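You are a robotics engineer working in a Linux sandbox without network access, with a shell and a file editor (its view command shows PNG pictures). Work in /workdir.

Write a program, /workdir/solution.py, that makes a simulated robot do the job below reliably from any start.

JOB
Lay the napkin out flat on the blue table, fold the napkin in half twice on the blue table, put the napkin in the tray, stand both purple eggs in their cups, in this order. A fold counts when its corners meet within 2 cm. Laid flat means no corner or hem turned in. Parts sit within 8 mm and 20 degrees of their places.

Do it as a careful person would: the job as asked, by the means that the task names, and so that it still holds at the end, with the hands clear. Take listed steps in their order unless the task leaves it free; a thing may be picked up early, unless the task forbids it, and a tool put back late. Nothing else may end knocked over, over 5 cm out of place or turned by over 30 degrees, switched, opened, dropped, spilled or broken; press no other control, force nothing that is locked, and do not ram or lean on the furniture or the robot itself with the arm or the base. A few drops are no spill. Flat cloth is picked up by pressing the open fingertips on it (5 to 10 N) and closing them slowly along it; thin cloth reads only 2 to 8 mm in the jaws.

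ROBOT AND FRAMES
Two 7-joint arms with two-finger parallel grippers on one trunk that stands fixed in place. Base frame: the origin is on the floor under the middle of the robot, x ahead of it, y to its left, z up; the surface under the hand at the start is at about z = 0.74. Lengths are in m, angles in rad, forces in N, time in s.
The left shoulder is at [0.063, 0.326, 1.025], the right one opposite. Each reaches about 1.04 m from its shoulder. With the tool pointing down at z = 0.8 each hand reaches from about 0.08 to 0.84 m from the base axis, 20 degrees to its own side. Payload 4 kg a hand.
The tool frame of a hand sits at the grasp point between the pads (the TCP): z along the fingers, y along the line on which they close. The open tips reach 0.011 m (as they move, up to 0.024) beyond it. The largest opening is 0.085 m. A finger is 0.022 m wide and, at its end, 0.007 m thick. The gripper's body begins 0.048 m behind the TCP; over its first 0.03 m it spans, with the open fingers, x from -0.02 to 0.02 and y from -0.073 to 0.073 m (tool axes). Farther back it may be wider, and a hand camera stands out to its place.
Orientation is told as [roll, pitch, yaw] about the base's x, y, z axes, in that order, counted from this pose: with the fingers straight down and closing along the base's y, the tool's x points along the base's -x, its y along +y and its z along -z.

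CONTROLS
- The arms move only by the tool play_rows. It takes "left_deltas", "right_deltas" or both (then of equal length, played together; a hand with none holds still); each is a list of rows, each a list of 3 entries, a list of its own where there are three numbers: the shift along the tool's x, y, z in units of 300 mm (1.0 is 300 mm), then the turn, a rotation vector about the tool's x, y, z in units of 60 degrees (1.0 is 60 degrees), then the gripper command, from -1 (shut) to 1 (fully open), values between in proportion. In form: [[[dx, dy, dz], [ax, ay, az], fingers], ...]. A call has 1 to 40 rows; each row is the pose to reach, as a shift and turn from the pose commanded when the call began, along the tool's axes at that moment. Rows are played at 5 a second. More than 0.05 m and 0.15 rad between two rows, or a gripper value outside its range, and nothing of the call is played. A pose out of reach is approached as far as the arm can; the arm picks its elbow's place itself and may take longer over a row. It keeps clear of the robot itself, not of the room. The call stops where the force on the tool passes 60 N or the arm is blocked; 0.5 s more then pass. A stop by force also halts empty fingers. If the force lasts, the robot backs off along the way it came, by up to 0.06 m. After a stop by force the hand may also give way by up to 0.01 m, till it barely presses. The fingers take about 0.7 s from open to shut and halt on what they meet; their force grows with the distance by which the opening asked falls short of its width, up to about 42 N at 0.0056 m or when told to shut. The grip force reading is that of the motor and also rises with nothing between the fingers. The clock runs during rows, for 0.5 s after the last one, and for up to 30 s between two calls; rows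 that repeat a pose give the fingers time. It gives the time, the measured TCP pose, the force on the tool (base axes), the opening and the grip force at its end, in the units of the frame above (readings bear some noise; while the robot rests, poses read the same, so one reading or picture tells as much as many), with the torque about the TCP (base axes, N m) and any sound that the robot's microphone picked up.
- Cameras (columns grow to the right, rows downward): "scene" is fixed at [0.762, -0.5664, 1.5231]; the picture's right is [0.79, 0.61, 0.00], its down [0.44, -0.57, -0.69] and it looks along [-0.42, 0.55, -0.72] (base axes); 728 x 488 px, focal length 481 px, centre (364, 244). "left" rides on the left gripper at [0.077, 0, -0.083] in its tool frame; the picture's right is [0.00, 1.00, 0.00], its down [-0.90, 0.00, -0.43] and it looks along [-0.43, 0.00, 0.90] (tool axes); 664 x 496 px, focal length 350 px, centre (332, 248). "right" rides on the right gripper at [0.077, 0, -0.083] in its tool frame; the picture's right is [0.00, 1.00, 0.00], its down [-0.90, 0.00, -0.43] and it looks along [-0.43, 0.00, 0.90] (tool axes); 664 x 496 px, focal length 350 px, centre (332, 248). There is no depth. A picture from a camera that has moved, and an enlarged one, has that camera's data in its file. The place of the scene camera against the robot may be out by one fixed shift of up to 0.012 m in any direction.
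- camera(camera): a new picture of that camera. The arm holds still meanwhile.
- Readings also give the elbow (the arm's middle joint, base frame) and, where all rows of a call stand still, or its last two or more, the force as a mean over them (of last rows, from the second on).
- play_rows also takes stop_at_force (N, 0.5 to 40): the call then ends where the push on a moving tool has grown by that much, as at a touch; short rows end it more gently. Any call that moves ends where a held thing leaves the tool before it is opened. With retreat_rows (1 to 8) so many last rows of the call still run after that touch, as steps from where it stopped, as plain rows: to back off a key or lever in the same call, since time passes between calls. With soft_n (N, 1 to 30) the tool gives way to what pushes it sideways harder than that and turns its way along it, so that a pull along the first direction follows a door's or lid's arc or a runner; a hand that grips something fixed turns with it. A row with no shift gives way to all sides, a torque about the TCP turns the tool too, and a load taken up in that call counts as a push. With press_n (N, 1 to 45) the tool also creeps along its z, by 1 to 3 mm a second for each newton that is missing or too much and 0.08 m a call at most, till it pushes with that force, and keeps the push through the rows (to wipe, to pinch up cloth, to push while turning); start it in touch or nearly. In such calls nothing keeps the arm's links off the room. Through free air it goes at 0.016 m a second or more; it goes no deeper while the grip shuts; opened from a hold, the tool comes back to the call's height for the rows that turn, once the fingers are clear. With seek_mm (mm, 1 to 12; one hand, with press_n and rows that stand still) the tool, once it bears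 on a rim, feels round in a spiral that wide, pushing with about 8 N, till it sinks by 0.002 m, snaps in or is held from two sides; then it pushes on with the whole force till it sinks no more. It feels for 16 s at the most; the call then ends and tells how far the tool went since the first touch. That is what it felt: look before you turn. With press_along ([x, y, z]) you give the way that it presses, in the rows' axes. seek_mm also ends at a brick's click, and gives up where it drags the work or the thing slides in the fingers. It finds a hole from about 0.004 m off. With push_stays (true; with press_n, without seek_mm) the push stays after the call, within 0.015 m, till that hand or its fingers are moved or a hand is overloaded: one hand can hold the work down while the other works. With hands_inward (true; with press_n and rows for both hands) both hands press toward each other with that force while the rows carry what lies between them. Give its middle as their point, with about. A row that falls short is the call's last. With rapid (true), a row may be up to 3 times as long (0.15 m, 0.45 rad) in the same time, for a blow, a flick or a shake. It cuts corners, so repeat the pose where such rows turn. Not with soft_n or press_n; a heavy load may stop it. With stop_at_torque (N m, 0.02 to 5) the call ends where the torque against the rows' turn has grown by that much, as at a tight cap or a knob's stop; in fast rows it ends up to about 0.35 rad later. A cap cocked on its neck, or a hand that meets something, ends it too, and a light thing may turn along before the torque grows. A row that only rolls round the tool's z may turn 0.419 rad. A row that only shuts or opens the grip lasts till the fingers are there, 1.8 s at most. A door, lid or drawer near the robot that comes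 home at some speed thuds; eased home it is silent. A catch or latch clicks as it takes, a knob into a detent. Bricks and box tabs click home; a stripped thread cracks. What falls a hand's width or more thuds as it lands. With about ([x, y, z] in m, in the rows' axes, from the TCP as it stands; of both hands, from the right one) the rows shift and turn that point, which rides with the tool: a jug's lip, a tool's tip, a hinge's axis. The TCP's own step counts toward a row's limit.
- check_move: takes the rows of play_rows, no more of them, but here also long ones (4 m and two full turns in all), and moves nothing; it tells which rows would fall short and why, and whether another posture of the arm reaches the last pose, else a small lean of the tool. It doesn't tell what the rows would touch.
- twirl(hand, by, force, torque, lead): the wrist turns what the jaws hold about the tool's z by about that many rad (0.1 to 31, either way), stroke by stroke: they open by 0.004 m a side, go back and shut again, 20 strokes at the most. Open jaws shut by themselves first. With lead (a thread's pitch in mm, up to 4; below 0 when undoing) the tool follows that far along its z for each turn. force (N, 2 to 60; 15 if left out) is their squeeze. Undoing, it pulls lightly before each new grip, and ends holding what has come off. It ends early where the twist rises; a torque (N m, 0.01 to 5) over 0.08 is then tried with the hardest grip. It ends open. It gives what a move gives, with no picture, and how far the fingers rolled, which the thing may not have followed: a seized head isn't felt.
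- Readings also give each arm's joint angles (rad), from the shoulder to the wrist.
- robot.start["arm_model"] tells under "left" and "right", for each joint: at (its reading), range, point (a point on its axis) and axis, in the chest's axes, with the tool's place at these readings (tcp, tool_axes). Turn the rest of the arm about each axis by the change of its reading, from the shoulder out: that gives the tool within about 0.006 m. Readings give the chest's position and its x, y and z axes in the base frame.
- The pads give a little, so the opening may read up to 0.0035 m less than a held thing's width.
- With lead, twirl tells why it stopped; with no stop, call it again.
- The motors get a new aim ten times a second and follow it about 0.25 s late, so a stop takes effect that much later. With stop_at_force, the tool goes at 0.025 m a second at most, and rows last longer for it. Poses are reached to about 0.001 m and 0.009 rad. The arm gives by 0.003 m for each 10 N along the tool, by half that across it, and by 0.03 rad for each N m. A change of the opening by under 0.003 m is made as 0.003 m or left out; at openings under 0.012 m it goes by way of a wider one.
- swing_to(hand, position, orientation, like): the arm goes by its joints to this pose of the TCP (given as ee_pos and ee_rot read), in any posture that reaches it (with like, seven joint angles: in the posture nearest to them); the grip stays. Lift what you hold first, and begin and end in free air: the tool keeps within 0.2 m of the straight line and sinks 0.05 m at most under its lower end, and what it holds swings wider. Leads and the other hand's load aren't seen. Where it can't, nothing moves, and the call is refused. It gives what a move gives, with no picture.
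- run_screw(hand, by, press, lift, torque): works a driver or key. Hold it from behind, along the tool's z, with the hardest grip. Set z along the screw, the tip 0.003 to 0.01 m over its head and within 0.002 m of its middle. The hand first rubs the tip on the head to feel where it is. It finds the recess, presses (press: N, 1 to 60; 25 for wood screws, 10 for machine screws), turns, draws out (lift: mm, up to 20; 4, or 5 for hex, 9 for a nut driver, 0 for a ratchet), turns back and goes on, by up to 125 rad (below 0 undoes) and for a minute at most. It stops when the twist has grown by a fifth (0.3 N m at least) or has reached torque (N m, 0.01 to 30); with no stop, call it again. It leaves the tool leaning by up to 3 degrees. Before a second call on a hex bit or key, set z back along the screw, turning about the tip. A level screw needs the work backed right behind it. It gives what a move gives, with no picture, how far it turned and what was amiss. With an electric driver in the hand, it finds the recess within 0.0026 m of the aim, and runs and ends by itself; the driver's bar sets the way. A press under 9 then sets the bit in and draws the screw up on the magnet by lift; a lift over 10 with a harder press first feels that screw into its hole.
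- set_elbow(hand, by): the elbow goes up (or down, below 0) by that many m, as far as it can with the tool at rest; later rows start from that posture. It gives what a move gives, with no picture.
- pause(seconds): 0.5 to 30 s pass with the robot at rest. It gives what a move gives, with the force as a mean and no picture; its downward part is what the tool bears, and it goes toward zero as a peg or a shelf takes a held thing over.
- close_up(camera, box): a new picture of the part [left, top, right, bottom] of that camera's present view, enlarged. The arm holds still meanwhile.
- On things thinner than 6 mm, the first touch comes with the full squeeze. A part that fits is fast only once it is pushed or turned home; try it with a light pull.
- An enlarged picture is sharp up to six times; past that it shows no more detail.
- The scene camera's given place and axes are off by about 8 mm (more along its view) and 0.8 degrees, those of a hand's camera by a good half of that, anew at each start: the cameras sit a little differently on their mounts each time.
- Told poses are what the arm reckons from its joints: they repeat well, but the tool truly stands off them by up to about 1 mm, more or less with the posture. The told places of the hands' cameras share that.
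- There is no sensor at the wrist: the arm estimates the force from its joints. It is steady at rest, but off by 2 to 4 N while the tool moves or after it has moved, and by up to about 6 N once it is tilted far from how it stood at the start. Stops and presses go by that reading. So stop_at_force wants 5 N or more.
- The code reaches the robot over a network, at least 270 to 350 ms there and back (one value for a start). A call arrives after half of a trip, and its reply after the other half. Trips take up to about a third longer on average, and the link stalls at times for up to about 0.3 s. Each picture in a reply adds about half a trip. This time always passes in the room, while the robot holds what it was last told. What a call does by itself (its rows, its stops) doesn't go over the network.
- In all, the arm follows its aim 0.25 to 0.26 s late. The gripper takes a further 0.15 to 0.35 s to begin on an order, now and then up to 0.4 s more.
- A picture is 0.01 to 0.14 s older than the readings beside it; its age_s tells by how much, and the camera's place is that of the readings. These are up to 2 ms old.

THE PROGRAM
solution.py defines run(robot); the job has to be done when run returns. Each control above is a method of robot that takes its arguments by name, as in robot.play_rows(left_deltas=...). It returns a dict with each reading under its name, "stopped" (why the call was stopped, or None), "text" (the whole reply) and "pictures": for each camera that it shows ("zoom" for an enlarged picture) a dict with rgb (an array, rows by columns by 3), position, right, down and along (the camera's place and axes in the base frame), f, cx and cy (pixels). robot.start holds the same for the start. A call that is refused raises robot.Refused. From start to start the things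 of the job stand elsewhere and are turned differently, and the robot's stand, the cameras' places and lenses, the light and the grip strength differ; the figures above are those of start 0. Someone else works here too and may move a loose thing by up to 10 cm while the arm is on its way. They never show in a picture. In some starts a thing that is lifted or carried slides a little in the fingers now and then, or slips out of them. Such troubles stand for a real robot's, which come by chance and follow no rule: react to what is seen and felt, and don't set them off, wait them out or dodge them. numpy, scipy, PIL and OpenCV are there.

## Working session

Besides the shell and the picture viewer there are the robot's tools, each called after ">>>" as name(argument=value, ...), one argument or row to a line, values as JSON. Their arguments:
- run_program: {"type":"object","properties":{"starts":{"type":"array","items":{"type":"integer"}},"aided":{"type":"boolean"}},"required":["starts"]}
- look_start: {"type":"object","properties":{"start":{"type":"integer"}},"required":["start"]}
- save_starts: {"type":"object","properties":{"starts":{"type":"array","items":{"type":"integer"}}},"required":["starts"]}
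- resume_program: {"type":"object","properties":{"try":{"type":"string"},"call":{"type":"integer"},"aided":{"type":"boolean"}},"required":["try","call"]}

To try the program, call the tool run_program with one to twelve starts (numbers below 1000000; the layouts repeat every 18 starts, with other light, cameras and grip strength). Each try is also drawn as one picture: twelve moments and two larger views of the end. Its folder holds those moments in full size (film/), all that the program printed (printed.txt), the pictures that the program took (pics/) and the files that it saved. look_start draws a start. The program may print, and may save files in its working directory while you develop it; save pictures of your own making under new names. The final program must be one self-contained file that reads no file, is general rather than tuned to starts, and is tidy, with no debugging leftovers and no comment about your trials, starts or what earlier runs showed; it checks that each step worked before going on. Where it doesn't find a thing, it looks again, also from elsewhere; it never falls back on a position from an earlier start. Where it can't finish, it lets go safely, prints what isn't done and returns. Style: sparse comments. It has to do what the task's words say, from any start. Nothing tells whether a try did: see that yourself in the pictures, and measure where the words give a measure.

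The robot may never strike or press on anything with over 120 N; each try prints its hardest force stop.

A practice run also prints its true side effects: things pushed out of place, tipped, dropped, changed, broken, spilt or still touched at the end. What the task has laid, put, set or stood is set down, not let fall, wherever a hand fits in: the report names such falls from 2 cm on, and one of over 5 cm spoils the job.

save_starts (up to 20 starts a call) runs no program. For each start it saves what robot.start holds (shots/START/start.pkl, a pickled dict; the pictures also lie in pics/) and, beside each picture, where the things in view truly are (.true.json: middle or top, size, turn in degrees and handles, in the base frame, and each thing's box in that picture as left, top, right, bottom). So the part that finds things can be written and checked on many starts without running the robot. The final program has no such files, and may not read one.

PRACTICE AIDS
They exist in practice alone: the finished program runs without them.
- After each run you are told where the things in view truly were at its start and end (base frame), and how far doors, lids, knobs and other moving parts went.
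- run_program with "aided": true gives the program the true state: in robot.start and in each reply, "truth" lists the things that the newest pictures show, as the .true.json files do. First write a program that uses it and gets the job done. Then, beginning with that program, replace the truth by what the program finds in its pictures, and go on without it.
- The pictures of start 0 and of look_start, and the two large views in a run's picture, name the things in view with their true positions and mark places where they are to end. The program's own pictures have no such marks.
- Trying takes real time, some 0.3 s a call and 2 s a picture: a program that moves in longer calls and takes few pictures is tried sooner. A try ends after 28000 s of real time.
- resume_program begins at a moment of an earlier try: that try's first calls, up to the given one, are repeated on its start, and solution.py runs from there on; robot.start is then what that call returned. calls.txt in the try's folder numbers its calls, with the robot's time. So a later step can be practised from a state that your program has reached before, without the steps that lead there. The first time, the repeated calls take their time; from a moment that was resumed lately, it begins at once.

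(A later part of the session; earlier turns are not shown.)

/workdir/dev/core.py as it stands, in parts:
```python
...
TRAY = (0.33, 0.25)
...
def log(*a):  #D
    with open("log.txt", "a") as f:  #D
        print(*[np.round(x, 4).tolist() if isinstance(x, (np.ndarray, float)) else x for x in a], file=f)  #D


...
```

>>> run_program(
  starts=[0,1,2,3,4,5,8,9,11,13,15,16],
  aided=true,
)

```text
start 0: the program ran to its end; ended at 418 s after 133 calls; force stops 0; side effects: none; picture: runs/047_start0/film.png
truly, at the start (base frame, m): napkin middle [0.569, 0.157, 0.756], its own corners [[0.532, 0.149, 0.741], [0.465, 0.186, 0.754], [0.565, 0.277, 0.741], [0.7, 0.075, 0.741]], 31% lying open; blue table top [0.597, 0.298, 0.74], turned 90.0 degrees; breakfast tray top [0.452, -0.18, 0.745], turned -90.0 degrees; purple egg middle [0.382, -0.395, 0.775], turned 90.0 degrees; purple egg middle [0.45, -0.395, 0.775], turned 90.0 degrees; tray middle [0.452, -0.18, 0.75], turned -90.0 degrees; double egg cup middle [0.575, -0.18, 0.76], turned 90.0 degrees; drying stand middle [0.416, -0.395, 0.747], turned 180.0 degrees; green iced cake middle [0.417, 0.5, 0.752], turned -175.0 degrees
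truly, at the end (base frame, m): napkin middle [0.445, -0.182, 0.749], its own corners [[0.533, -0.132, 0.76], [0.522, -0.089, 0.746], [0.523, -0.086, 0.746], [0.525, -0.103, 0.76]], 26% lying open; blue table top [0.597, 0.298, 0.74], turned 90.0 degrees; breakfast tray top [0.452, -0.18, 0.745], turned -90.0 degrees; purple egg middle [0.382, -0.395, 0.775], turned 90.0 degrees; purple egg middle [0.45, -0.395, 0.775], turned 90.0 degrees; green iced cake middle [0.417, 0.5, 0.752], turned -175.0 degrees; pink cake box right side middle [0.45, 0.592, 0.741], turned to 0.0 degrees (shut 90.0, open 0.0); pink cake box right front ear middle [0.36, 0.592, 0.741], turned to -0.0 degrees (shut 90.0, open 0.0); pink cake box right back ear middle [0.538, 0.592, 0.741], turned to 0.0 degrees (shut 90.0, open 0.0); pink cake box middle [0.45, 0.7, 0.741], turned -90.0 degrees; pink cake box front wall middle [0.362, 0.7, 0.741], turned to -0.0 degrees (shut 90.0, open 0.0); pink cake box wall top middle [0.337, 0.7, 0.741], turned to -0.0 degrees (shut 90.0, open 0.0); pink cake box inner wall middle [0.312, 0.7, 0.741], turned to 0.0 degrees (shut 90.0, open 0.0); pink cake box back wall middle [0.538, 0.7, 0.741], turned to -0.0 degrees (shut 90.0, open 0.0); pink cake box right lid wing middle [0.624, 0.602, 0.741], turned to 0.0 degrees (shut 90.0, open 0.0); pink cake box lid middle [0.621, 0.7, 0.741], turned to -0.0 degrees (shut 90.0, open 0.0)
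truly, parts that move: pink cake box right side turns from 90 (shut) to 0 (open) degrees: 0 at the start, 0 to 0 on the way, 0 at the end; pink cake box right back ear turns from 90 (shut) to 0 (open) degrees: 0 at the start, 0 to 0 on the way, 0 at the end; pink cake box right lid wing turns from 90 (shut) to 0 (open) degrees: 0 at the start, 0 to 0 on the way, 0 at the end; pink cake box right front ear turns from 90 (shut) to 0 (open) degrees: -0 at the start, -0 to -0 on the way, -0 at the end; pink cake box back wall turns from 90 (shut) to 0 (open) degrees: -0 at the start, -0 to -0 on the way, -0 at the end; pink cake box lid turns from 90 (shut) to 0 (open) degrees: -0 at the start, -0 to -0 on the way, -0 at the end; pink cake box front wall turns from 90 (shut) to 0 (open) degrees: -0 at the start, -0 to -0 on the way, -0 at the end; pink cake box wall top turns from 90 (shut) to 0 (open) degrees: -0 at the start, -0 to -0 on the way, -0 at the end

start 1: the program ran to its end; ended at 480 s after 150 calls; force stops 0; side effects: none; picture: runs/047_start1/film.png
truly, at the start (base frame, m): napkin middle [0.592, 0.152, 0.757], its own corners [[0.576, 0.114, 0.741], [0.488, 0.175, 0.751], [0.522, 0.257, 0.741], [0.732, 0.102, 0.741]], 31% lying open; blue table top [0.597, 0.248, 0.74], turned 90.0 degrees; breakfast tray top [0.452, -0.23, 0.745], turned -90.0 degrees; purple egg middle [0.346, -0.41, 0.761], turned 173.0 degrees; purple egg middle [0.666, -0.392, 0.761], turned 59.0 degrees; tray middle [0.452, -0.23, 0.75], turned -90.0 degrees; double egg cup middle [0.575, -0.23, 0.76], turned 90.0 degrees; drying stand middle [0.487, -0.415, 0.747], turned -180.0 degrees
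truly, at the end (base frame, m): napkin middle [0.452, -0.227, 0.748], its own corners [[0.533, -0.146, 0.758], [0.527, -0.138, 0.747], [0.528, -0.137, 0.75], [0.526, -0.13, 0.753]], 26% lying open; blue table top [0.597, 0.248, 0.74], turned 90.0 degrees; breakfast tray top [0.452, -0.23, 0.745], turned -90.0 degrees; purple egg middle [0.346, -0.41, 0.761], turned 173.0 degrees; purple egg middle [0.666, -0.392, 0.761], turned 59.0 degrees; green iced cake middle [0.417, 0.45, 0.752], turned -175.0 degrees; pink cake box right side middle [0.45, 0.542, 0.741], turned to 0.0 degrees (shut 90.0, open 0.0); pink cake box right front ear middle [0.36, 0.542, 0.741], turned to -0.0 degrees (shut 90.0, open 0.0); pink cake box right back ear middle [0.538, 0.542, 0.741], turned to 0.0 degrees (shut 90.0, open 0.0); pink cake box middle [0.45, 0.65, 0.741], turned -90.0 degrees; pink cake box front wall middle [0.362, 0.65, 0.741], turned to -0.0 degrees (shut 90.0, open 0.0); pink cake box wall top middle [0.337, 0.65, 0.741], turned to -0.0 degrees (shut 90.0, open 0.0); pink cake box inner wall middle [0.312, 0.65, 0.741], turned to 0.0 degrees (shut 90.0, open 0.0); pink cake box back wall middle [0.538, 0.65, 0.741], turned to -0.0 degrees (shut 90.0, open 0.0); pink cake box right lid wing middle [0.624, 0.552, 0.741], turned to 0.0 degrees (shut 90.0, open 0.0); pink cake box lid middle [0.621, 0.65, 0.741], turned to -0.0 degrees (shut 90.0, open 0.0)
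truly, parts that move: pink cake box right side turns from 90 (shut) to 0 (open) degrees: 0 at the start, 0 to 0 on the way, 0 at the end; pink cake box right back ear turns from 90 (shut) to 0 (open) degrees: 0 at the start, 0 to 0 on the way, 0 at the end; pink cake box right front ear turns from 90 (shut) to 0 (open) degrees: -0 at the start, -0 to -0 on the way, -0 at the end; pink cake box right lid wing turns from 90 (shut) to 0 (open) degrees: 0 at the start, 0 to 0 on the way, 0 at the end; pink cake box back wall turns from 90 (shut) to 0 (open) degrees: -0 at the start, -0 to -0 on the way, -0 at the end; pink cake box lid turns from 90 (shut) to 0 (open) degrees: -0 at the start, -0 to -0 on the way, -0 at the end; pink cake box front wall turns from 90 (shut) to 0 (open) degrees: -0 at the start, -0 to -0 on the way, -0 at the end; pink cake box lid flap turns from 90 (shut) to 0 (open) degrees: 0 at the start, 0 to 0 on the way, 0 at the end

start 2: the program ran to its end; ended at 195 s after 57 calls; force stops 0; side effects: none; picture: runs/047_start2/film.png
truly, at the start (base frame, m): napkin middle [0.42, 0.152, 0.759], its own corners [[0.364, 0.134, 0.741], [0.317, 0.146, 0.758], [0.375, 0.243, 0.741], [0.597, 0.137, 0.741]], 29% lying open; blue table top [0.547, 0.248, 0.74], turned 90.0 degrees; breakfast tray top [0.402, -0.23, 0.745], turned -90.0 degrees; purple egg middle [0.417, -0.407, 0.775], turned 88.0 degrees; purple egg middle [0.484, -0.41, 0.775], turned 88.0 degrees; double egg cup middle [0.525, -0.23, 0.76], turned 90.0 degrees; tray middle [0.402, -0.23, 0.75], turned -90.0 degrees; drying stand middle [0.451, -0.408, 0.747], turned 178.0 degrees; green iced cake middle [0.367, 0.45, 0.752], turned -175.0 degrees
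truly, at the end (base frame, m): napkin middle [0.518, 0.118, 0.742], its own corners [[0.706, 0.088, 0.741], [0.423, 0.282, 0.741], [0.422, 0.292, 0.741], [0.695, 0.086, 0.744]], 50% lying open; blue table top [0.547, 0.248, 0.74], turned 90.0 degrees; breakfast tray top [0.402, -0.23, 0.745], turned -90.0 degrees; purple egg middle [0.417, -0.407, 0.775], turned 88.0 degrees; purple egg middle [0.484, -0.41, 0.775], turned 88.0 degrees; double egg cup middle [0.525, -0.23, 0.76], turned 90.0 degrees; tray middle [0.402, -0.23, 0.75], turned -90.0 degrees; drying stand middle [0.451, -0.408, 0.747], turned 178.0 degrees
truly, parts that move: pink cake box right back ear turns from 90 (shut) to 0 (open) degrees: 0 at the start, 0 to 0 on the way, 0 at the end; pink cake box right side turns from 90 (shut) to 0 (open) degrees: 0 at the start, 0 to 0 on the way, 0 at the end; pink cake box right front ear turns from 90 (shut) to 0 (open) degrees: -0 at the start, -0 to -0 on the way, -0 at the end; pink cake box right lid wing turns from 90 (shut) to 0 (open) degrees: 0 at the start, 0 to 0 on the way, 0 at the end; pink cake box back wall turns from 90 (shut) to 0 (open) degrees: -0 at the start, -0 to -0 on the way, -0 at the end; pink cake box front wall turns from 90 (shut) to 0 (open) degrees: -0 at the start, -0 to -0 on the way, -0 at the end; pink cake box wall top turns from 90 (shut) to 0 (open) degrees: -0 at the start, -0 to -0 on the way, -0 at the end; pink cake box lid flap turns from 90 (shut) to 0 (open) degrees: 0 at the start, 0 to 0 on the way, 0 at the end

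start 3: the program ran to its end; ended at 341 s after 106 calls; force stops 0; side effects: none; picture: runs/047_start3/film.png
truly, at the start (base frame, m): napkin middle [0.646, 0.212, 0.756], its own corners [[0.609, 0.199, 0.741], [0.552, 0.261, 0.751], [0.631, 0.321, 0.741], [0.769, 0.108, 0.742]], 32% lying open; blue table top [0.697, 0.348, 0.74], turned 90.0 degrees; breakfast tray top [0.552, -0.13, 0.745], turned -90.0 degrees; purple egg middle [0.442, -0.31, 0.761], turned -150.0 degrees; purple egg middle [0.77, -0.296, 0.761], turned 133.0 degrees; tray middle [0.552, -0.13, 0.75], turned -90.0 degrees; green iced cake middle [0.517, 0.55, 0.752], turned -175.0 degrees; drying stand middle [0.587, -0.315, 0.747], turned -180.0 degrees; double egg cup middle [0.675, -0.13, 0.76], turned 90.0 degrees; pink cake box right side middle [0.55, 0.642, 0.741], turned to 0.0 degrees (shut 90.0, open 0.0); pink cake box right front ear middle [0.46, 0.642, 0.741], turned to -0.0 degrees (shut 90.0, open 0.0); pink cake box right back ear middle [0.638, 0.642, 0.741], turned to 0.0 degrees (shut 90.0, open 0.0); pink cake box right lid wing middle [0.724, 0.652, 0.741], turned to 0.0 degrees (shut 90.0, open 0.0)
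truly, at the end (base frame, m): napkin middle [0.592, 0.226, 0.742], its own corners [[0.488, 0.391, 0.742], [0.488, 0.389, 0.741], [0.785, 0.2, 0.741], [0.765, 0.209, 0.743]], 50% lying open; blue table top [0.697, 0.348, 0.74], turned 90.0 degrees; breakfast tray top [0.552, -0.13, 0.745], turned -90.0 degrees; purple egg middle [0.442, -0.31, 0.761], turned -150.0 degrees; purple egg middle [0.77, -0.296, 0.761], turned 133.0 degrees; double egg cup middle [0.675, -0.13, 0.76], turned 90.0 degrees; tray middle [0.552, -0.13, 0.75], turned -90.0 degrees; drying stand middle [0.587, -0.315, 0.747], turned -180.0 degrees; green iced cake middle [0.517, 0.55, 0.752], turned -175.0 degrees
truly, parts that move: pink cake box right side turns from 90 (shut) to 0 (open) degrees: 0 at the start, 0 to 0 on the way, 0 at the end; pink cake box right front ear turns from 90 (shut) to 0 (open) degrees: -0 at the start, -0 to -0 on the way, -0 at the end; pink cake box right back ear turns from 90 (shut) to 0 (open) degrees: 0 at the start, 0 to 0 on the way, 0 at the end; pink cake box right lid wing turns from 90 (shut) to 0 (open) degrees: 0 at the start, 0 to 0 on the way, 0 at the end; pink cake box back wall turns from 90 (shut) to 0 (open) degrees: -0 at the start, -0 to -0 on the way, -0 at the end; pink cake box front wall turns from 90 (shut) to 0 (open) degrees: -0 at the start, -0 to -0 on the way, -0 at the end; pink cake box wall top turns from 90 (shut) to 0 (open) degrees: -0 at the start, -0 to -0 on the way, -0 at the end; pink cake box lid turns from 90 (shut) to 0 (open) degrees: -0 at the start, -0 to -0 on the way, -0 at the end

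start 4: the program ran to its end; ended at 303 s after 91 calls; force stops 0; side effects: none; picture: runs/047_start4/film.png
truly, at the start (base frame, m): napkin middle [0.582, 0.204, 0.757], its own corners [[0.572, 0.151, 0.74], [0.495, 0.159, 0.745], [0.527, 0.286, 0.742], [0.756, 0.202, 0.743]], 34% lying open; blue table top [0.647, 0.248, 0.74], turned 90.0 degrees; breakfast tray top [0.502, -0.23, 0.745], turned -90.0 degrees; purple egg middle [0.715, -0.438, 0.761], turned 69.0 degrees; purple egg middle [0.542, -0.405, 0.775], turned 88.0 degrees; green iced cake middle [0.467, 0.45, 0.752], turned -175.0 degrees; drying stand middle [0.508, -0.404, 0.747], turned 178.0 degrees; pink cake box right side middle [0.5, 0.542, 0.741], turned to 0.0 degrees (shut 90.0, open 0.0)
truly, at the end (base frame, m): napkin middle [0.538, 0.12, 0.743], its own corners [[0.721, 0.101, 0.747], [0.437, 0.286, 0.75], [0.416, 0.252, 0.741], [0.694, 0.086, 0.741]], 48% lying open; blue table top [0.647, 0.248, 0.74], turned 90.0 degrees; breakfast tray top [0.502, -0.23, 0.745], turned -90.0 degrees; purple egg middle [0.715, -0.438, 0.761], turned 69.0 degrees; purple egg middle [0.542, -0.405, 0.775], turned 88.0 degrees; double egg cup middle [0.625, -0.23, 0.76], turned 90.0 degrees; tray middle [0.502, -0.23, 0.75], turned -90.0 degrees; drying stand middle [0.508, -0.404, 0.747], turned 178.0 degrees; green iced cake middle [0.467, 0.45, 0.752], turned -175.0 degrees
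truly, parts that move: pink cake box right side turns from 90 (shut) to 0 (open) degrees: 0 at the start, 0 to 0 on the way, 0 at the end; pink cake box right front ear turns from 90 (shut) to 0 (open) degrees: -0 at the start, -0 to -0 on the way, -0 at the end; pink cake box right back ear turns from 90 (shut) to 0 (open) degrees: 0 at the start, 0 to 0 on the way, 0 at the end; pink cake box right lid wing turns from 90 (shut) to 0 (open) degrees: 0 at the start, 0 to 0 on the way, 0 at the end; pink cake box back wall turns from 90 (shut) to 0 (open) degrees: -0 at the start, -0 to -0 on the way, -0 at the end; pink cake box front wall turns from 90 (shut) to 0 (open) degrees: -0 at the start, -0 to -0 on the way, -0 at the end; pink cake box wall top turns from 90 (shut) to 0 (open) degrees: -0 at the start, -0 to -0 on the way, -0 at the end; pink cake box lid turns from 90 (shut) to 0 (open) degrees: -0 at the start, -0 to -0 on the way, -0 at the end

start 5: the program ran to its end; ended at 211 s after 69 calls; force stops 0; side effects: none; picture: runs/047_start5/film.png
truly, at the start (base frame, m): napkin middle [0.564, 0.33, 0.757], its own corners [[0.537, 0.293, 0.741], [0.465, 0.333, 0.766], [0.503, 0.449, 0.741], [0.707, 0.273, 0.741]], 32% lying open; blue table top [0.597, 0.348, 0.74], turned 90.0 degrees; breakfast tray top [0.452, -0.13, 0.745], turned -90.0 degrees; purple egg middle [0.4, -0.347, 0.761], turned -173.0 degrees; purple egg middle [0.607, -0.322, 0.775], turned 83.0 degrees; tray middle [0.452, -0.13, 0.75], turned -90.0 degrees; double egg cup middle [0.575, -0.13, 0.76], turned 90.0 degrees; drying stand middle [0.573, -0.318, 0.747], turned 173.0 degrees; green iced cake middle [0.417, 0.55, 0.752], turned -175.0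 degrees
truly, at the end (base frame, m): napkin middle [0.447, -0.132, 0.748], its own corners [[0.519, -0.071, 0.75], [0.532, -0.039, 0.746], [0.532, -0.026, 0.747], [0.551, -0.073, 0.747]], 29% lying open; blue table top [0.597, 0.348, 0.74], turned 90.0 degrees; breakfast tray top [0.452, -0.13, 0.745], turned -90.0 degrees; purple egg middle [0.4, -0.347, 0.761], turned -173.0 degrees; purple egg middle [0.607, -0.322, 0.775], turned 83.0 degrees; green iced cake middle [0.417, 0.55, 0.752], turned -175.0 degrees; pink cake box right side middle [0.45, 0.642, 0.741], turned to 0.0 degrees (shut 90.0, open 0.0); pink cake box right front ear middle [0.36, 0.642, 0.741], turned to -0.0 degrees (shut 90.0, open 0.0); pink cake box right back ear middle [0.538, 0.642, 0.741], turned to 0.0 degrees (shut 90.0, open 0.0); pink cake box middle [0.45, 0.75, 0.741], turned -90.0 degrees; pink cake box front wall middle [0.362, 0.75, 0.741], turned to -0.0 degrees (shut 90.0, open 0.0); pink cake box wall top middle [0.337, 0.75, 0.741], turned to -0.0 degrees (shut 90.0, open 0.0); pink cake box inner wall middle [0.313, 0.75, 0.741], turned to 0.0 degrees (shut 90.0, open 0.0); pink cake box back wall middle [0.539, 0.75, 0.741], turned to -0.0 degrees (shut 90.0, open 0.0); pink cake box right lid wing middle [0.624, 0.652, 0.741], turned to 0.0 degrees (shut 90.0, open 0.0); pink cake box lid middle [0.622, 0.75, 0.741], turned to -0.0 degrees (shut 90.0, open 0.0)
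truly, parts that move: pink cake box right side turns from 90 (shut) to 0 (open) degrees: 0 at the start, 0 to 0 on the way, 0 at the end; pink cake box right back ear turns from 90 (shut) to 0 (open) degrees: 0 at the start, 0 to 0 on the way, 0 at the end; pink cake box right front ear turns from 90 (shut) to 0 (open) degrees: -0 at the start, -0 to -0 on the way, -0 at the end; pink cake box right lid wing turns from 90 (shut) to 0 (open) degrees: 0 at the start, 0 to 0 on the way, 0 at the end; pink cake box back wall turns from 90 (shut) to 0 (open) degrees: -0 at the start, -0 to -0 on the way, -0 at the end; pink cake box lid turns from 90 (shut) to 0 (open) degrees: -0 at the start, -0 to -0 on the way, -0 at the end; pink cake box front wall turns from 90 (shut) to 0 (open) degrees: -0 at the start, -0 to -0 on the way, -0 at the end; pink cake box wall top turns from 90 (shut) to 0 (open) degrees: -0 at the start, -0 to -0 on the way, -0 at the end

start 8: the program ran to its end; ended at 505 s after 161 calls; force stops 0; side effects: none; picture: runs/047_start8/film.png
truly, at the start (base frame, m): napkin middle [0.644, 0.104, 0.758], its own corners [[0.614, 0.079, 0.741], [0.556, 0.111, 0.785], [0.623, 0.203, 0.741], [0.796, 0.065, 0.741]], 34% lying open; blue table top [0.647, 0.198, 0.74], turned 90.0 degrees; breakfast tray top [0.502, -0.28, 0.745], turned -90.0 degrees; purple egg middle [0.443, -0.467, 0.775], turned 90.0 degrees; purple egg middle [0.778, -0.415, 0.761], turned 90.0 degrees; green iced cake middle [0.467, 0.4, 0.752], turned -175.0 degrees; drying stand middle [0.477, -0.467, 0.747], turned -180.0 degrees
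truly, at the end (base frame, m): napkin middle [0.501, -0.288, 0.748], its own corners [[0.592, -0.238, 0.763], [0.58, -0.198, 0.746], [0.583, -0.198, 0.75], [0.587, -0.203, 0.759]], 26% lying open; blue table top [0.647, 0.198, 0.74], turned 90.0 degrees; breakfast tray top [0.502, -0.28, 0.745], turned -90.0 degrees; purple egg middle [0.443, -0.467, 0.775], turned 90.0 degrees; purple egg middle [0.778, -0.415, 0.761], turned 90.0 degrees; green iced cake middle [0.467, 0.4, 0.752], turned -175.0 degrees; pink cake box right front ear middle [0.41, 0.492, 0.741], turned to -0.0 degrees (shut 90.0, open 0.0); pink cake box right side middle [0.5, 0.492, 0.741], turned to 0.0 degrees (shut 90.0, open 0.0); pink cake box front wall middle [0.412, 0.6, 0.741], turned to -0.0 degrees (shut 90.0, open 0.0); pink cake box wall top middle [0.387, 0.6, 0.741], turned to -0.0 degrees (shut 90.0, open 0.0); pink cake box inner wall middle [0.362, 0.6, 0.741], turned to 0.0 degrees (shut 90.0, open 0.0); pink cake box middle [0.5, 0.6, 0.741], turned -90.0 degrees; pink cake box right back ear middle [0.588, 0.492, 0.741], turned to 0.0 degrees (shut 90.0, open 0.0); pink cake box back wall middle [0.588, 0.6, 0.741], turned to -0.0 degrees (shut 90.0, open 0.0); pink cake box right lid wing middle [0.674, 0.502, 0.741], turned to 0.0 degrees (shut 90.0, open 0.0); pink cake box left front ear middle [0.41, 0.708, 0.741], turned to -0.0 degrees (shut 90.0, open 0.0)
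truly, parts that move: pink cake box right front ear turns from 90 (shut) to 0 (open) degrees: -0 at the start, -0 to -0 on the way, -0 at the end; pink cake box right side turns from 90 (shut) to 0 (open) degrees: 0 at the start, 0 to 0 on the way, 0 at the end; pink cake box right back ear turns from 90 (shut) to 0 (open) degrees: 0 at the start, 0 to 0 on the way, 0 at the end; pink cake box right lid wing turns from 90 (shut) to 0 (open) degrees: 0 at the start, 0 to 0 on the way, 0 at the end; pink cake box back wall turns from 90 (shut) to 0 (open) degrees: -0 at the start, -0 to -0 on the way, -0 at the end; pink cake box lid turns from 90 (shut) to 0 (open) degrees: -0 at the start, -0 to -0 on the way, -0 at the end; pink cake box lid flap turns from 90 (shut) to 0 (open) degrees: 0 at the start, 0 to 0 on the way, 0 at the end; pink cake box front wall turns from 90 (shut) to 0 (open) degrees: -0 at the start, -0 to -0 on the way, -0 at the end

start 9: the program ran to its end; ended at 196 s after 57 calls; force stops 1, the hardest at 60 N; side effects: none; picture: runs/047_start9/film.png
truly, at the start (base frame, m): napkin middle [0.484, 0.236, 0.755], its own corners [[0.448, 0.221, 0.741], [0.393, 0.289, 0.745], [0.506, 0.329, 0.741], [0.594, 0.114, 0.741]], 32% lying open; blue table top [0.547, 0.398, 0.74], turned 90.0 degrees; breakfast tray top [0.402, -0.08, 0.745], turned -90.0 degrees; purple egg middle [0.264, -0.277, 0.761], turned 26.0 degrees; purple egg middle [0.595, -0.292, 0.761], turned 42.0 degrees; double egg cup middle [0.525, -0.08, 0.76], turned 90.0 degrees; tray middle [0.402, -0.08, 0.75], turned -90.0 degrees; drying stand middle [0.437, -0.265, 0.747], turned -180.0 degrees; green iced cake middle [0.367, 0.6,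 0.752], turned -175.0 degrees
truly, at the end (base frame, m): napkin middle [0.527, 0.263, 0.743], its own corners [[0.712, 0.22, 0.741], [0.433, 0.431, 0.741], [0.444, 0.433, 0.746], [0.705, 0.218, 0.742]], 48% lying open; blue table top [0.547, 0.398, 0.74], turned 90.0 degrees; breakfast tray top [0.402, -0.08, 0.745], turned -90.0 degrees; purple egg middle [0.264, -0.277, 0.761], turned 26.0 degrees; purple egg middle [0.595, -0.292, 0.761], turned 42.0 degrees; double egg cup middle [0.525, -0.08, 0.76], turned 90.0 degrees; tray middle [0.402, -0.08, 0.75], turned -90.0 degrees; drying stand middle [0.437, -0.265, 0.747], turned -180.0 degrees
truly, parts that move: pink cake box right back ear turns from 90 (shut) to 0 (open) degrees: 0 at the start, 0 to 0 on the way, 0 at the end; pink cake box right side turns from 90 (shut) to 0 (open) degrees: 0 at the start, 0 to 0 on the way, 0 at the end; pink cake box right lid wing turns from 90 (shut) to 0 (open) degrees: 0 at the start, 0 to 0 on the way, 0 at the end; pink cake box right front ear turns from 90 (shut) to 0 (open) degrees: -0 at the start, -0 to -0 on the way, -0 at the end; pink cake box back wall turns from 90 (shut) to 0 (open) degrees: -0 at the start, -0 to -0 on the way, -0 at the end; pink cake box lid turns from 90 (shut) to 0 (open) degrees: -0 at the start, -0 to -0 on the way, -0 at the end; pink cake box lid flap turns from 90 (shut) to 0 (open) degrees: 0 at the start, 0 to 0 on the way, 0 at the end; pink cake box front wall turns from 90 (shut) to 0 (open) degrees: -0 at the start, -0 to -0 on the way, -0 at the end

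start 11: the program ran to its end; ended at 289 s after 90 calls; force stops 0; side effects: none; picture: runs/047_start11/film.png
truly, at the start (base frame, m): napkin middle [0.651, 0.239, 0.758], its own corners [[0.611, 0.213, 0.74], [0.546, 0.241, 0.747], [0.625, 0.327, 0.741], [0.813, 0.186, 0.741]], 35% lying open; breakfast tray top [0.502, -0.18, 0.745], turned -90.0 degrees; purple egg middle [0.714, -0.316, 0.761], turned 108.0 degrees; purple egg middle [0.354, -0.361, 0.761], turned -4.0 degrees; tray middle [0.502, -0.18, 0.75], turned -90.0 degrees; double egg cup middle [0.625, -0.18, 0.76], turned 90.0 degrees; drying stand middle [0.537, -0.365, 0.747], turned -180.0 degrees; green iced cake middle [0.467, 0.5, 0.752], turned -175.0 degrees
truly, at the end (base frame, m): napkin middle [0.501, -0.2, 0.75], its own corners [[0.59, -0.145, 0.756], [0.585, -0.124, 0.746], [0.585, -0.125, 0.746], [0.587, -0.11, 0.746]], 25% lying open; blue table top [0.647, 0.298, 0.74], turned 90.0 degrees; breakfast tray top [0.502, -0.18, 0.745], turned -90.0 degrees; purple egg middle [0.714, -0.316, 0.761], turned 108.0 degrees; purple egg middle [0.354, -0.361, 0.761], turned -4.0 degrees; green iced cake middle [0.467, 0.5, 0.752], turned -175.0 degrees; pink cake box right front ear middle [0.41, 0.592, 0.741], turned to -0.0 degrees (shut 90.0, open 0.0); pink cake box right side middle [0.5, 0.592, 0.741], turned to 0.0 degrees (shut 90.0, open 0.0); pink cake box middle [0.5, 0.7, 0.741], turned -90.0 degrees; pink cake box right back ear middle [0.588, 0.592, 0.741], turned to 0.0 degrees (shut 90.0, open 0.0); pink cake box back wall middle [0.588, 0.7, 0.741], turned to -0.0 degrees (shut 90.0, open 0.0); pink cake box right lid wing middle [0.674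, 0.602, 0.741], turned to 0.0 degrees (shut 90.0, open 0.0); pink cake box lid middle [0.671, 0.7, 0.741], turned to -0.0 degrees (shut 90.0, open 0.0)
truly, parts that move: pink cake box right back ear turns from 90 (shut) to 0 (open) degrees: 0 at the start, 0 to 0 on the way, 0 at the end; pink cake box right lid wing turns from 90 (shut) to 0 (open) degrees: 0 at the start, 0 to 0 on the way, 0 at the end; pink cake box right side turns from 90 (shut) to 0 (open) degrees: 0 at the start, 0 to 0 on the way, 0 at the end; pink cake box right front ear turns from 90 (shut) to 0 (open) degrees: -0 at the start, -0 to -0 on the way, -0 at the end; pink cake box lid turns from 90 (shut) to 0 (open) degrees: -0 at the start, -0 to -0 on the way, -0 at the end; pink cake box back wall turns from 90 (shut) to 0 (open) degrees: -0 at the start, -0 to -0 on the way, -0 at the end; pink cake box lid flap turns from 90 (shut) to 0 (open) degrees: 0 at the start, 0 to 0 on the way, 0 at the end

start 13: the program ran to its end; ended at 377 s after 123 calls; force stops 0; side effects: none; picture: runs/047_start13/film.png
truly, at the start (base frame, m): napkin middle [0.632, 0.196, 0.759], its own corners [[0.617, 0.162, 0.74], [0.539, 0.171, 0.757], [0.574, 0.299, 0.741], [0.743, 0.216, 0.741]], 29% lying open; blue table top [0.647, 0.298, 0.74], turned 90.0 degrees; breakfast tray top [0.502, -0.18, 0.745], turned -90.0 degrees; purple egg middle [0.402, -0.371, 0.761], turned -127.0 degrees; purple egg middle [0.586, -0.406, 0.775], turned 89.0 degrees; tray middle [0.502, -0.18, 0.75], turned -90.0 degrees; double egg cup middle [0.625, -0.18, 0.76], turned 90.0 degrees; drying stand middle [0.552, -0.405, 0.747], turned 179.0 degrees; green iced cake middle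 [0.467, 0.5, 0.752], turned -175.0 degrees
truly, at the end (base frame, m): napkin middle [0.505, -0.195, 0.75], its own corners [[0.599, -0.11, 0.749], [0.589, -0.115, 0.753], [0.584, -0.12, 0.746], [0.58, -0.122, 0.747]], 26% lying open; blue table top [0.647, 0.298, 0.74], turned 90.0 degrees; breakfast tray top [0.502, -0.18, 0.745], turned -90.0 degrees; purple egg middle [0.402, -0.371, 0.761], turned -127.0 degrees; purple egg middle [0.586, -0.406, 0.775], turned 89.0 degrees; green iced cake middle [0.467, 0.5, 0.752], turned -175.0 degrees; pink cake box right front ear middle [0.41, 0.592, 0.741], turned to -0.0 degrees (shut 90.0, open 0.0); pink cake box right side middle [0.5, 0.592, 0.741], turned to 0.0 degrees (shut 90.0, open 0.0); pink cake box front wall middle [0.412, 0.7, 0.741], turned to -0.0 degrees (shut 90.0, open 0.0); pink cake box middle [0.5, 0.7, 0.741], turned -90.0 degrees; pink cake box right back ear middle [0.588, 0.592, 0.741], turned to 0.0 degrees (shut 90.0, open 0.0); pink cake box back wall middle [0.589, 0.7, 0.741], turned to -0.0 degrees (shut 90.0, open 0.0); pink cake box right lid wing middle [0.674, 0.602, 0.741], turned to 0.0 degrees (shut 90.0, open 0.0); pink cake box lid middle [0.672, 0.7, 0.741], turned to -0.0 degrees (shut 90.0, open 0.0)
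truly, parts that move: pink cake box right side turns from 90 (shut) to 0 (open) degrees: 0 at the start, 0 to 0 on the way, 0 at the end; pink cake box right back ear turns from 90 (shut) to 0 (open) degrees: 0 at the start, 0 to 0 on the way, 0 at the end; pink cake box right front ear turns from 90 (shut) to 0 (open) degrees: -0 at the start, -0 to -0 on the way, -0 at the end; pink cake box right lid wing turns from 90 (shut) to 0 (open) degrees: 0 at the start, 0 to 0 on the way, 0 at the end; pink cake box back wall turns from 90 (shut) to 0 (open) degrees: -0 at the start, -0 to -0 on the way, -0 at the end; pink cake box front wall turns from 90 (shut) to 0 (open) degrees: -0 at the start, -0 to -0 on the way, -0 at the end; pink cake box lid turns from 90 (shut) to 0 (open) degrees: -0 at the start, -0 to -0 on the way, -0 at the end; pink cake box lid flap turns from 90 (shut) to 0 (open) degrees: 0 at the start, 0 to 0 on the way, 0 at the end

start 15: the program ran to its end; ended at 610 s after 189 calls; force stops 0; side effects: none; picture: runs/047_start15/film.png
truly, at the start (base frame, m): napkin middle [0.662, 0.328, 0.759], its own corners [[0.63, 0.313, 0.741], [0.563, 0.351, 0.741], [0.654, 0.423, 0.741], [0.798, 0.253, 0.741]], 28% lying open; blue table top [0.697, 0.398, 0.74], turned 90.0 degrees; breakfast tray top [0.552, -0.08, 0.745], turned -90.0 degrees; purple egg middle [0.423, -0.273, 0.761], turned 0.0 degrees; purple egg middle [0.777, -0.271, 0.761], turned 17.0 degrees; tray middle [0.552, -0.08, 0.75], turned -90.0 degrees; green iced cake middle [0.517, 0.6, 0.752], turned -175.0 degrees; double egg cup middle [0.675, -0.08, 0.76], turned 90.0 degrees; drying stand middle [0.587, -0.265, 0.747], turned -180.0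 degrees; pink cake box right front ear middle [0.46, 0.692, 0.741], turned to -0.0 degrees (shut 90.0, open 0.0); pink cake box right side middle [0.55, 0.692, 0.741], turned to 0.0 degrees (shut 90.0, open 0.0)
truly, at the end (base frame, m): napkin middle [0.527, -0.092, 0.75], its own corners [[0.578, -0.005, 0.751], [0.585, 0.013, 0.746], [0.592, 0.017, 0.75], [0.581, 0.009, 0.75]], 25% lying open; blue table top [0.697, 0.398, 0.74], turned 90.0 degrees; breakfast tray top [0.552, -0.08, 0.745], turned -90.0 degrees; purple egg middle [0.423, -0.273, 0.761], turned 0.0 degrees; purple egg middle [0.777, -0.271, 0.761], turned 17.0 degrees; pink cake box right front ear middle [0.46, 0.692, 0.741], turned to -0.0 degrees (shut 90.0, open 0.0); green iced cake middle [0.517, 0.6, 0.752], turned -175.0 degrees; pink cake box right side middle [0.55, 0.692, 0.741], turned to 0.0 degrees (shut 90.0, open 0.0); pink cake box inner wall middle [0.413, 0.8, 0.741], turned to 0.0 degrees (shut 90.0, open 0.0); pink cake box wall top middle [0.437, 0.8, 0.741], turned to -0.0 degrees (shut 90.0, open 0.0); pink cake box front wall middle [0.462, 0.8, 0.741], turned to -0.0 degrees (shut 90.0, open 0.0); pink cake box middle [0.55, 0.8, 0.741], turned -90.0 degrees; pink cake box right back ear middle [0.638, 0.692, 0.741], turned to 0.0 degrees (shut 90.0, open 0.0); pink cake box left front ear middle [0.46, 0.908, 0.741], turned to -0.0 degrees (shut 90.0, open 0.0); pink cake box back wall middle [0.639, 0.8, 0.741], turned to -0.0 degrees (shut 90.0, open 0.0); pink cake box left side middle [0.55, 0.908, 0.741], turned to 0.0 degrees (shut 90.0, open 0.0)
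truly, parts that move: pink cake box right front ear turns from 90 (shut) to 0 (open) degrees: -0 at the start, -0 to -0 on the way, -0 at the end; pink cake box right side turns from 90 (shut) to 0 (open) degrees: 0 at the start, 0 to 0 on the way, 0 at the end; pink cake box right back ear turns from 90 (shut) to 0 (open) degrees: 0 at the start, 0 to 0 on the way, 0 at the end; pink cake box right lid wing turns from 90 (shut) to 0 (open) degrees: 0 at the start, 0 to 0 on the way, 0 at the end; pink cake box back wall turns from 90 (shut) to 0 (open) degrees: -0 at the start, -0 to -0 on the way, -0 at the end; pink cake box lid turns from 90 (shut) to 0 (open) degrees: -0 at the start, -0 to -0 on the way, -0 at the end; pink cake box lid flap turns from 90 (shut) to 0 (open) degrees: 0 at the start, 0 to 0 on the way, 0 at the end; pink cake box wall top turns from 90 (shut) to 0 (open) degrees: -0 at the start, -0 to -0 on the way, -0 at the end

start 16: the program ran to its end; ended at 201 s after 61 calls; force stops 0; side effects: none; picture: runs/047_start16/film.png
truly, at the start (base frame, m): napkin middle [0.508, 0.108, 0.756], its own corners [[0.49, 0.077, 0.74], [0.428, 0.056, 0.745], [0.402, 0.193, 0.741], [0.671, 0.116, 0.742]], 36% lying open; blue table top [0.547, 0.198, 0.74], turned 90.0 degrees; breakfast tray top [0.402, -0.28, 0.745], turned -90.0 degrees; purple egg middle [0.355, -0.54, 0.761], turned -165.0 degrees; purple egg middle [0.527, -0.501, 0.775], turned 89.0 degrees; double egg cup middle [0.525, -0.28, 0.76], turned 90.0 degrees; tray middle [0.402, -0.28, 0.75], turned -90.0 degrees; drying stand middle [0.493, -0.5, 0.747], turned 179.0 degrees; green iced cake middle [0.367, 0.4, 0.752], turned -175.0 degrees
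truly, at the end (base frame, m): napkin middle [0.395, -0.293, 0.749], its own corners [[0.473, -0.216, 0.757], [0.477, -0.201, 0.746], [0.477, -0.202, 0.747], [0.473, -0.208, 0.755]], 25% lying open; blue table top [0.547, 0.198, 0.74], turned 90.0 degrees; breakfast tray top [0.402, -0.28, 0.745], turned -90.0 degrees; purple egg middle [0.355, -0.54, 0.761], turned -165.0 degrees; purple egg middle [0.527, -0.501, 0.775], turned 89.0 degrees; green iced cake middle [0.367, 0.4, 0.752], turned -175.0 degrees; pink cake box right side middle [0.4, 0.492, 0.741], turned to 0.0 degrees (shut 90.0, open 0.0); pink cake box right back ear middle [0.488, 0.492, 0.741], turned to 0.0 degrees (shut 90.0, open 0.0); pink cake box right front ear middle [0.31, 0.492, 0.741], turned to -0.0 degrees (shut 90.0, open 0.0); pink cake box middle [0.4, 0.6, 0.741], turned -90.0 degrees; pink cake box right lid wing middle [0.574, 0.502, 0.741], turned to 0.0 degrees (shut 90.0, open 0.0); pink cake box back wall middle [0.488, 0.6, 0.741], turned to -0.0 degrees (shut 90.0, open 0.0); pink cake box front wall middle [0.312, 0.6, 0.741], turned to -0.0 degrees (shut 90.0, open 0.0); pink cake box wall top middle [0.287, 0.6, 0.741], turned to -0.0 degrees (shut 90.0, open 0.0); pink cake box lid middle [0.571, 0.6, 0.741], turned to -0.0 degrees (shut 90.0, open 0.0); pink cake box inner wall middle [0.262, 0.6, 0.741], turned to 0.0 degrees (shut 90.0, open 0.0)
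truly, parts that move: pink cake box right back ear turns from 90 (shut) to 0 (open) degrees: 0 at the start, 0 to 0 on the way, 0 at the end; pink cake box right side turns from 90 (shut) to 0 (open) degrees: 0 at the start, 0 to 0 on the way, 0 at the end; pink cake box right front ear turns from 90 (shut) to 0 (open) degrees: -0 at the start, -0 to -0 on the way, -0 at the end; pink cake box right lid wing turns from 90 (shut) to 0 (open) degrees: 0 at the start, 0 to 0 on the way, 0 at the end; pink cake box front wall turns from 90 (shut) to 0 (open) degrees: -0 at the start, -0 to -0 on the way, -0 at the end; pink cake box back wall turns from 90 (shut) to 0 (open) degrees: -0 at the start, -0 to -0 on the way, -0 at the end; pink cake box wall top turns from 90 (shut) to 0 (open) degrees: -0 at the start, -0 to -0 on the way, -0 at the end; pink cake box lid turns from 90 (shut) to 0 (open) degrees: -0 at the start, -0 to -0 on the way, -0 at the end
```

```bash
cd /workdir/dev; cat > fl.sh <<'E'
#!/bin/bash
# per run: cycle tags, then the log from the last flat look on
for r in "$@"; do echo "== $(basename $r) $(grep CYCLE $r/log.txt | awk '{printf "%s ",$2}')"; n=$(grep -n "square" $r/log.txt | tail -1 | cut -d: -f1); tail -n +${n:-1} $r/log.txt | grep -E "${P:-FOLD|TRAY|PLACE|pinch|!|lost|CRASH|GiveUp}" | sed -E "s/ top [0-9.]+//; s/^  +/ /; s/d01,12,23,30,02,13 //; s/\[-?[0-9.]+, -?[0-9.]+\], [0-9.]+, (0\.[0-9]+\))/\1/g; s/, /,/g; s/'//g" | cut -c1-150; done
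E
chmod +x fl.sh; ./fl.sh ../runs/047_*; python dv.py 7 0.28 220 "tag=='fold2' or tag=='tray'" ../runs/047_*
```

```text
== 047_start0 w1 w-1 w1 
 pinch 303.1 [(left,0.0026),(right,0.0019)]
FOLD1 323.4 open 0.51 z [1,0,1,1] [344,21,356,9,362,339] [-9,19] [-1,9]
 pinch 332.1 [(left,0.0038),(right,0.0019)]
FOLD1 341.8 open 0.5 z [1,0,1,1] [333,20,349,9,350,333] [-7,19] [5,8]
 pinch 350.7 [(left,0.0045),(right,0.0019)]
FOLD1 360.4 open 0.49 z [1,0,1,4] [312,20,342,15,329,325] [-7,19] [15,-1]
 pinch 369.3 [(left,0.0029),(right,0.0032)]
FOLD2 394.3 open 0.27 z [15,0,1,16] [39,22,15,47,49,26] [-8,20] [-45,14]
 pinch 401.9 [(right,0.0026)]
TRAY 417.4 open 0.26 z [20,6,6,20] [47,3,22,30,49,20] [1,3] [-8,29]
PLACE [-0.007,-0.002] [-0.002,0.0]
== 047_start1 w1 w-1T w1 w-1T 
 pinch 362.6 [(left,0.0021),(right,0.0021)]
FOLD1 384.0 open 0.51 z [1,1,7,8] [356,6,356,7,356,356] [1,2] [0,1]
 pinch 392.9 [(left,0.0088),(right,0.0032)]
FOLD1 403.0 open 0.5 z [6,1,7,17] [350,6,350,11,350,350] [1,2] [-1,-1]
 pinch 412.6 [(left,0.0067),(right,0.0036)]
FOLD1 422.0 open 0.49 z [1,1,7,22] [336,6,344,22,337,343] [0,2] [5,-3]
 pinch 430.0 [(left,0.0032),(right,0.0036)]
FOLD2 455.6 open 0.26 z [13,1,3,6] [14,2,12,10,12,12] [1,1] [-7,2]
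 pinch 463.2 [(right,0.0107)]
TRAY 478.8 open 0.26 z [18,7,10,13] [15,3,8,18,13,10] [1,1] [-7,16]
PLACE [0.0,0.003] [-0.0,-0.0]
== 047_start11 w1 w-1 
 pinch 165.3 [(left,0.0019),(right,0.0019)]
FOLD1 185.6 open 0.49 z [1,1,1,3] [356,1,349,7,355,350] [1,0] [-7,1]
 pinch 194.0 [(left,0.0019),(right,0.0019)]
FOLD1 203.8 open 0.48 z [7,1,1,13] [345,2,340,12,343,342] [2,0] [-8,-6]
 pinch 212.8 [(left,0.0043),(right,0.0019)]
FOLD1 222.4 open 0.48 z [10,1,1,21] [339,3,337,14,337,340] [3,0] [-5,-8]
 pinch 231.0 [(left,0.0029),(right,0.0031)]
FOLD2 255.8 open 0.27 z [11,1,1,1] [34,3,21,51,31,18] [3,0] [-46,20]
 pinch 263.5 [(right,0.0036)]
TRAY 288.4 open 0.25 z [16,6,6,6] [24,1,15,37,23,14] [0,-1] [-3,35]
PLACE [-0.001,-0.02] [-0.002,-0.002]
== 047_start13 w-1 w1 w1 w-1 w-1T 
 pinch 296.1 [(left,0.0024),(right,0.002)]
FOLD1 315.7 open 0.51 z [5,1,2,2] [7,355,5,353,351,357] [-297,195] [-300,186]
 pinch 324.0 [(left,0.0048),(right,0.0027)]
FOLD2 353.1 open 0.28 z [2,7,1,1] [12,20,6,24,27,16] [11,-16] [1,-24]
 pinch 360.6 [(right,0.0037)]
TRAY 376.5 open 0.26 z [9,13,6,7] [12,10,5,23,18,13] [-5,-5] [-19,-12]
PLACE [0.003,-0.015] [-0.0,0.0]
== 047_start15 w1 w-1 w1T w1 w-1T w1 w-1 w1 
 pinch 528.0 [(left,0.0019),(right,0.0019)]
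FOLD1 548.9 open 0.5 z [8,3,4,6] [354,11,355,8,363,347] [-3,11] [-6,5]
 pinch 557.9 [(left,0.004),(right,0.0032)]
FOLD2 584.4 open 0.26 z [4,1,4,3] [18,12,14,16,25,15] [-4,11] [-3,16]
 pinch 592.8 [(right,0.0024)]
TRAY 609.4 open 0.25 z [11,6,10,10] [20,9,14,14,26,7] [7,4] [3,14]
PLACE [-0.025,-0.012] [-0.0,-0.0]
== 047_start16 w1 
 pinch 122.0 [(left,0.002),(right,0.002)]
FOLD1 142.1 open 0.51 z [1,1,2,4] [357,4,355,7,361,351] [-3,2] [-3,6]
 pinch 150.8 [(left,0.0056),(right,0.0036)]
FOLD2 175.8 open 0.27 z [12,1,2,10] [14,3,11,7,14,12] [-2,2] [-5,4]
 pinch 183.4 [(right,0.0063)]
TRAY 200.0 open 0.25 z [17,6,7,15] [19,1,11,8,18,12] [0,-1] [0,8]
PLACE [-0.007,-0.013] [-0.001,-0.001]
== 047_start2 w1 
 pinch 122.1 [(left,0.0024),(right,0.0024)]
FOLD1 143.0 open 0.51 z [1,1,1,1] [356,11,359,8,365,350] [-3,11] [-3,7]
 pinch 151.2 [(left,0.0016),(right,0.002)]
FOLD1 161.6 open 0.5 z [1,1,1,2] [358,10,334,31,365,327] [-1,10] [-28,14]
 pinch 169.9 [(left,0.0016),(right,0.0024)]
FOLD1 179.4 open 0.5 z [1,1,1,3] [354,10,342,21,361,336] [-1,10] [-21,3]
 pinch 188.2 [(left,0.0027),(right,0.0108)]
== 047_start3 w1 w-1 w1 w1T 
 pinch 267.6 [(left,0.0024),(right,0.0024)]
FOLD1 288.1 open 0.51 z [2,1,1,2] [3,355,5,353,358,350] [302,-187] [298,-189]
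 pinch 297.2 [(left,0.0077),(right,0.0032)]
FOLD1 307.1 open 0.5 z [2,1,1,4] [2,328,17,346,330,344] [277,-176] [289,-191]
 pinch 315.7 [(left,0.0066),(right,0.0063)]
FOLD1 325.8 open 0.5 z [2,1,1,1] [2,346,4,348,347,347] [293,-184] [292,-190]
 pinch 334.5 [(left,0.0021),(right,0.0056)]
== 047_start4 w1 w-1 w1T 
 pinch 230.6 [(left,0.0021),(right,0.0021)]
FOLD1 251.6 open 0.49 z [1,9,1,1] [354,41,356,29,354,358] [-20,-35] [-12,-26]
 pinch 260.1 [(left,0.0068),(right,0.0044)]
FOLD1 269.7 open 0.49 z [3,10,1,1] [344,40,347,29,345,349] [-21,-33] [-12,-26]
 pinch 278.8 [(left,0.0047),(right,0.0065)]
FOLD1 288.3 open 0.48 z [13,10,1,1] [335,41,321,34,338,322] [-22,-34] [-28,-16]
 pinch 297.1 [(left,0.006),(right,0.006)]
== 047_start5 w1 
 pinch 124.9 [(left,0.0021),(right,0.0025)]
FOLD1 145.2 open 0.53 z [1,1,2,6] [357,14,356,37,371,342] [-11,9] [5,36]
 pinch 153.4 [(left,0.0036),(right,0.0032)]
FOLD2 177.7 open 0.29 z [5,1,2,2] [24,15,31,34,35,19] [-13,8] [17,29]
 pinch 185.2 [(right,0.0112)]
CRASH Traceback (most recent call last):
 raise GiveUp("the tray was not found")
<run_path>.GiveUp: the tray was not found
== 047_start8 w1 w1 w1 w-1 w1 w1 
 pinch 423.1 [(left,0.0019),(right,0.0019)]
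FOLD1 443.3 open 0.5 z [1,1,7,2] [358,8,356,1,357,358] [4,3] [-1,0]
 pinch 452.3 [(left,0.0029),(right,0.0051)]
FOLD2 478.2 open 0.27 z [20,1,5,16] [54,4,12,50,53,17] [0,2] [-47,16]
 pinch 487.0 [(right,0.0104)]
TRAY 504.1 open 0.26 z [23,6,10,19] [45,5,11,36,43,16] [3,0] [-5,35]
PLACE [-0.001,-0.008] [-0.0,0.002]
== 047_start9 w1 
 pinch 122.9 [(left,0.0024),(right,0.0024)]
FOLD1 143.0 open 0.5 z [1,1,5,2] [358,11,357,6,351,364] [10,3] [5,-3]
 pinch 151.3 [(left,0.002),(right,0.0064)]
FOLD1 161.4 open 0.49 z [1,1,5,2] [357,12,340,10,349,348] [11,2] [-9,3]
 pinch 170.5 [(left,0.002),(right,0.0032)]
FOLD1 181.3 open 0.48 z [1,1,6,5] [356,12,333,15,347,341] [11,1] [-11,9]
 pinch 190.4 [(left,0.0015),(right,0.0036)]
```

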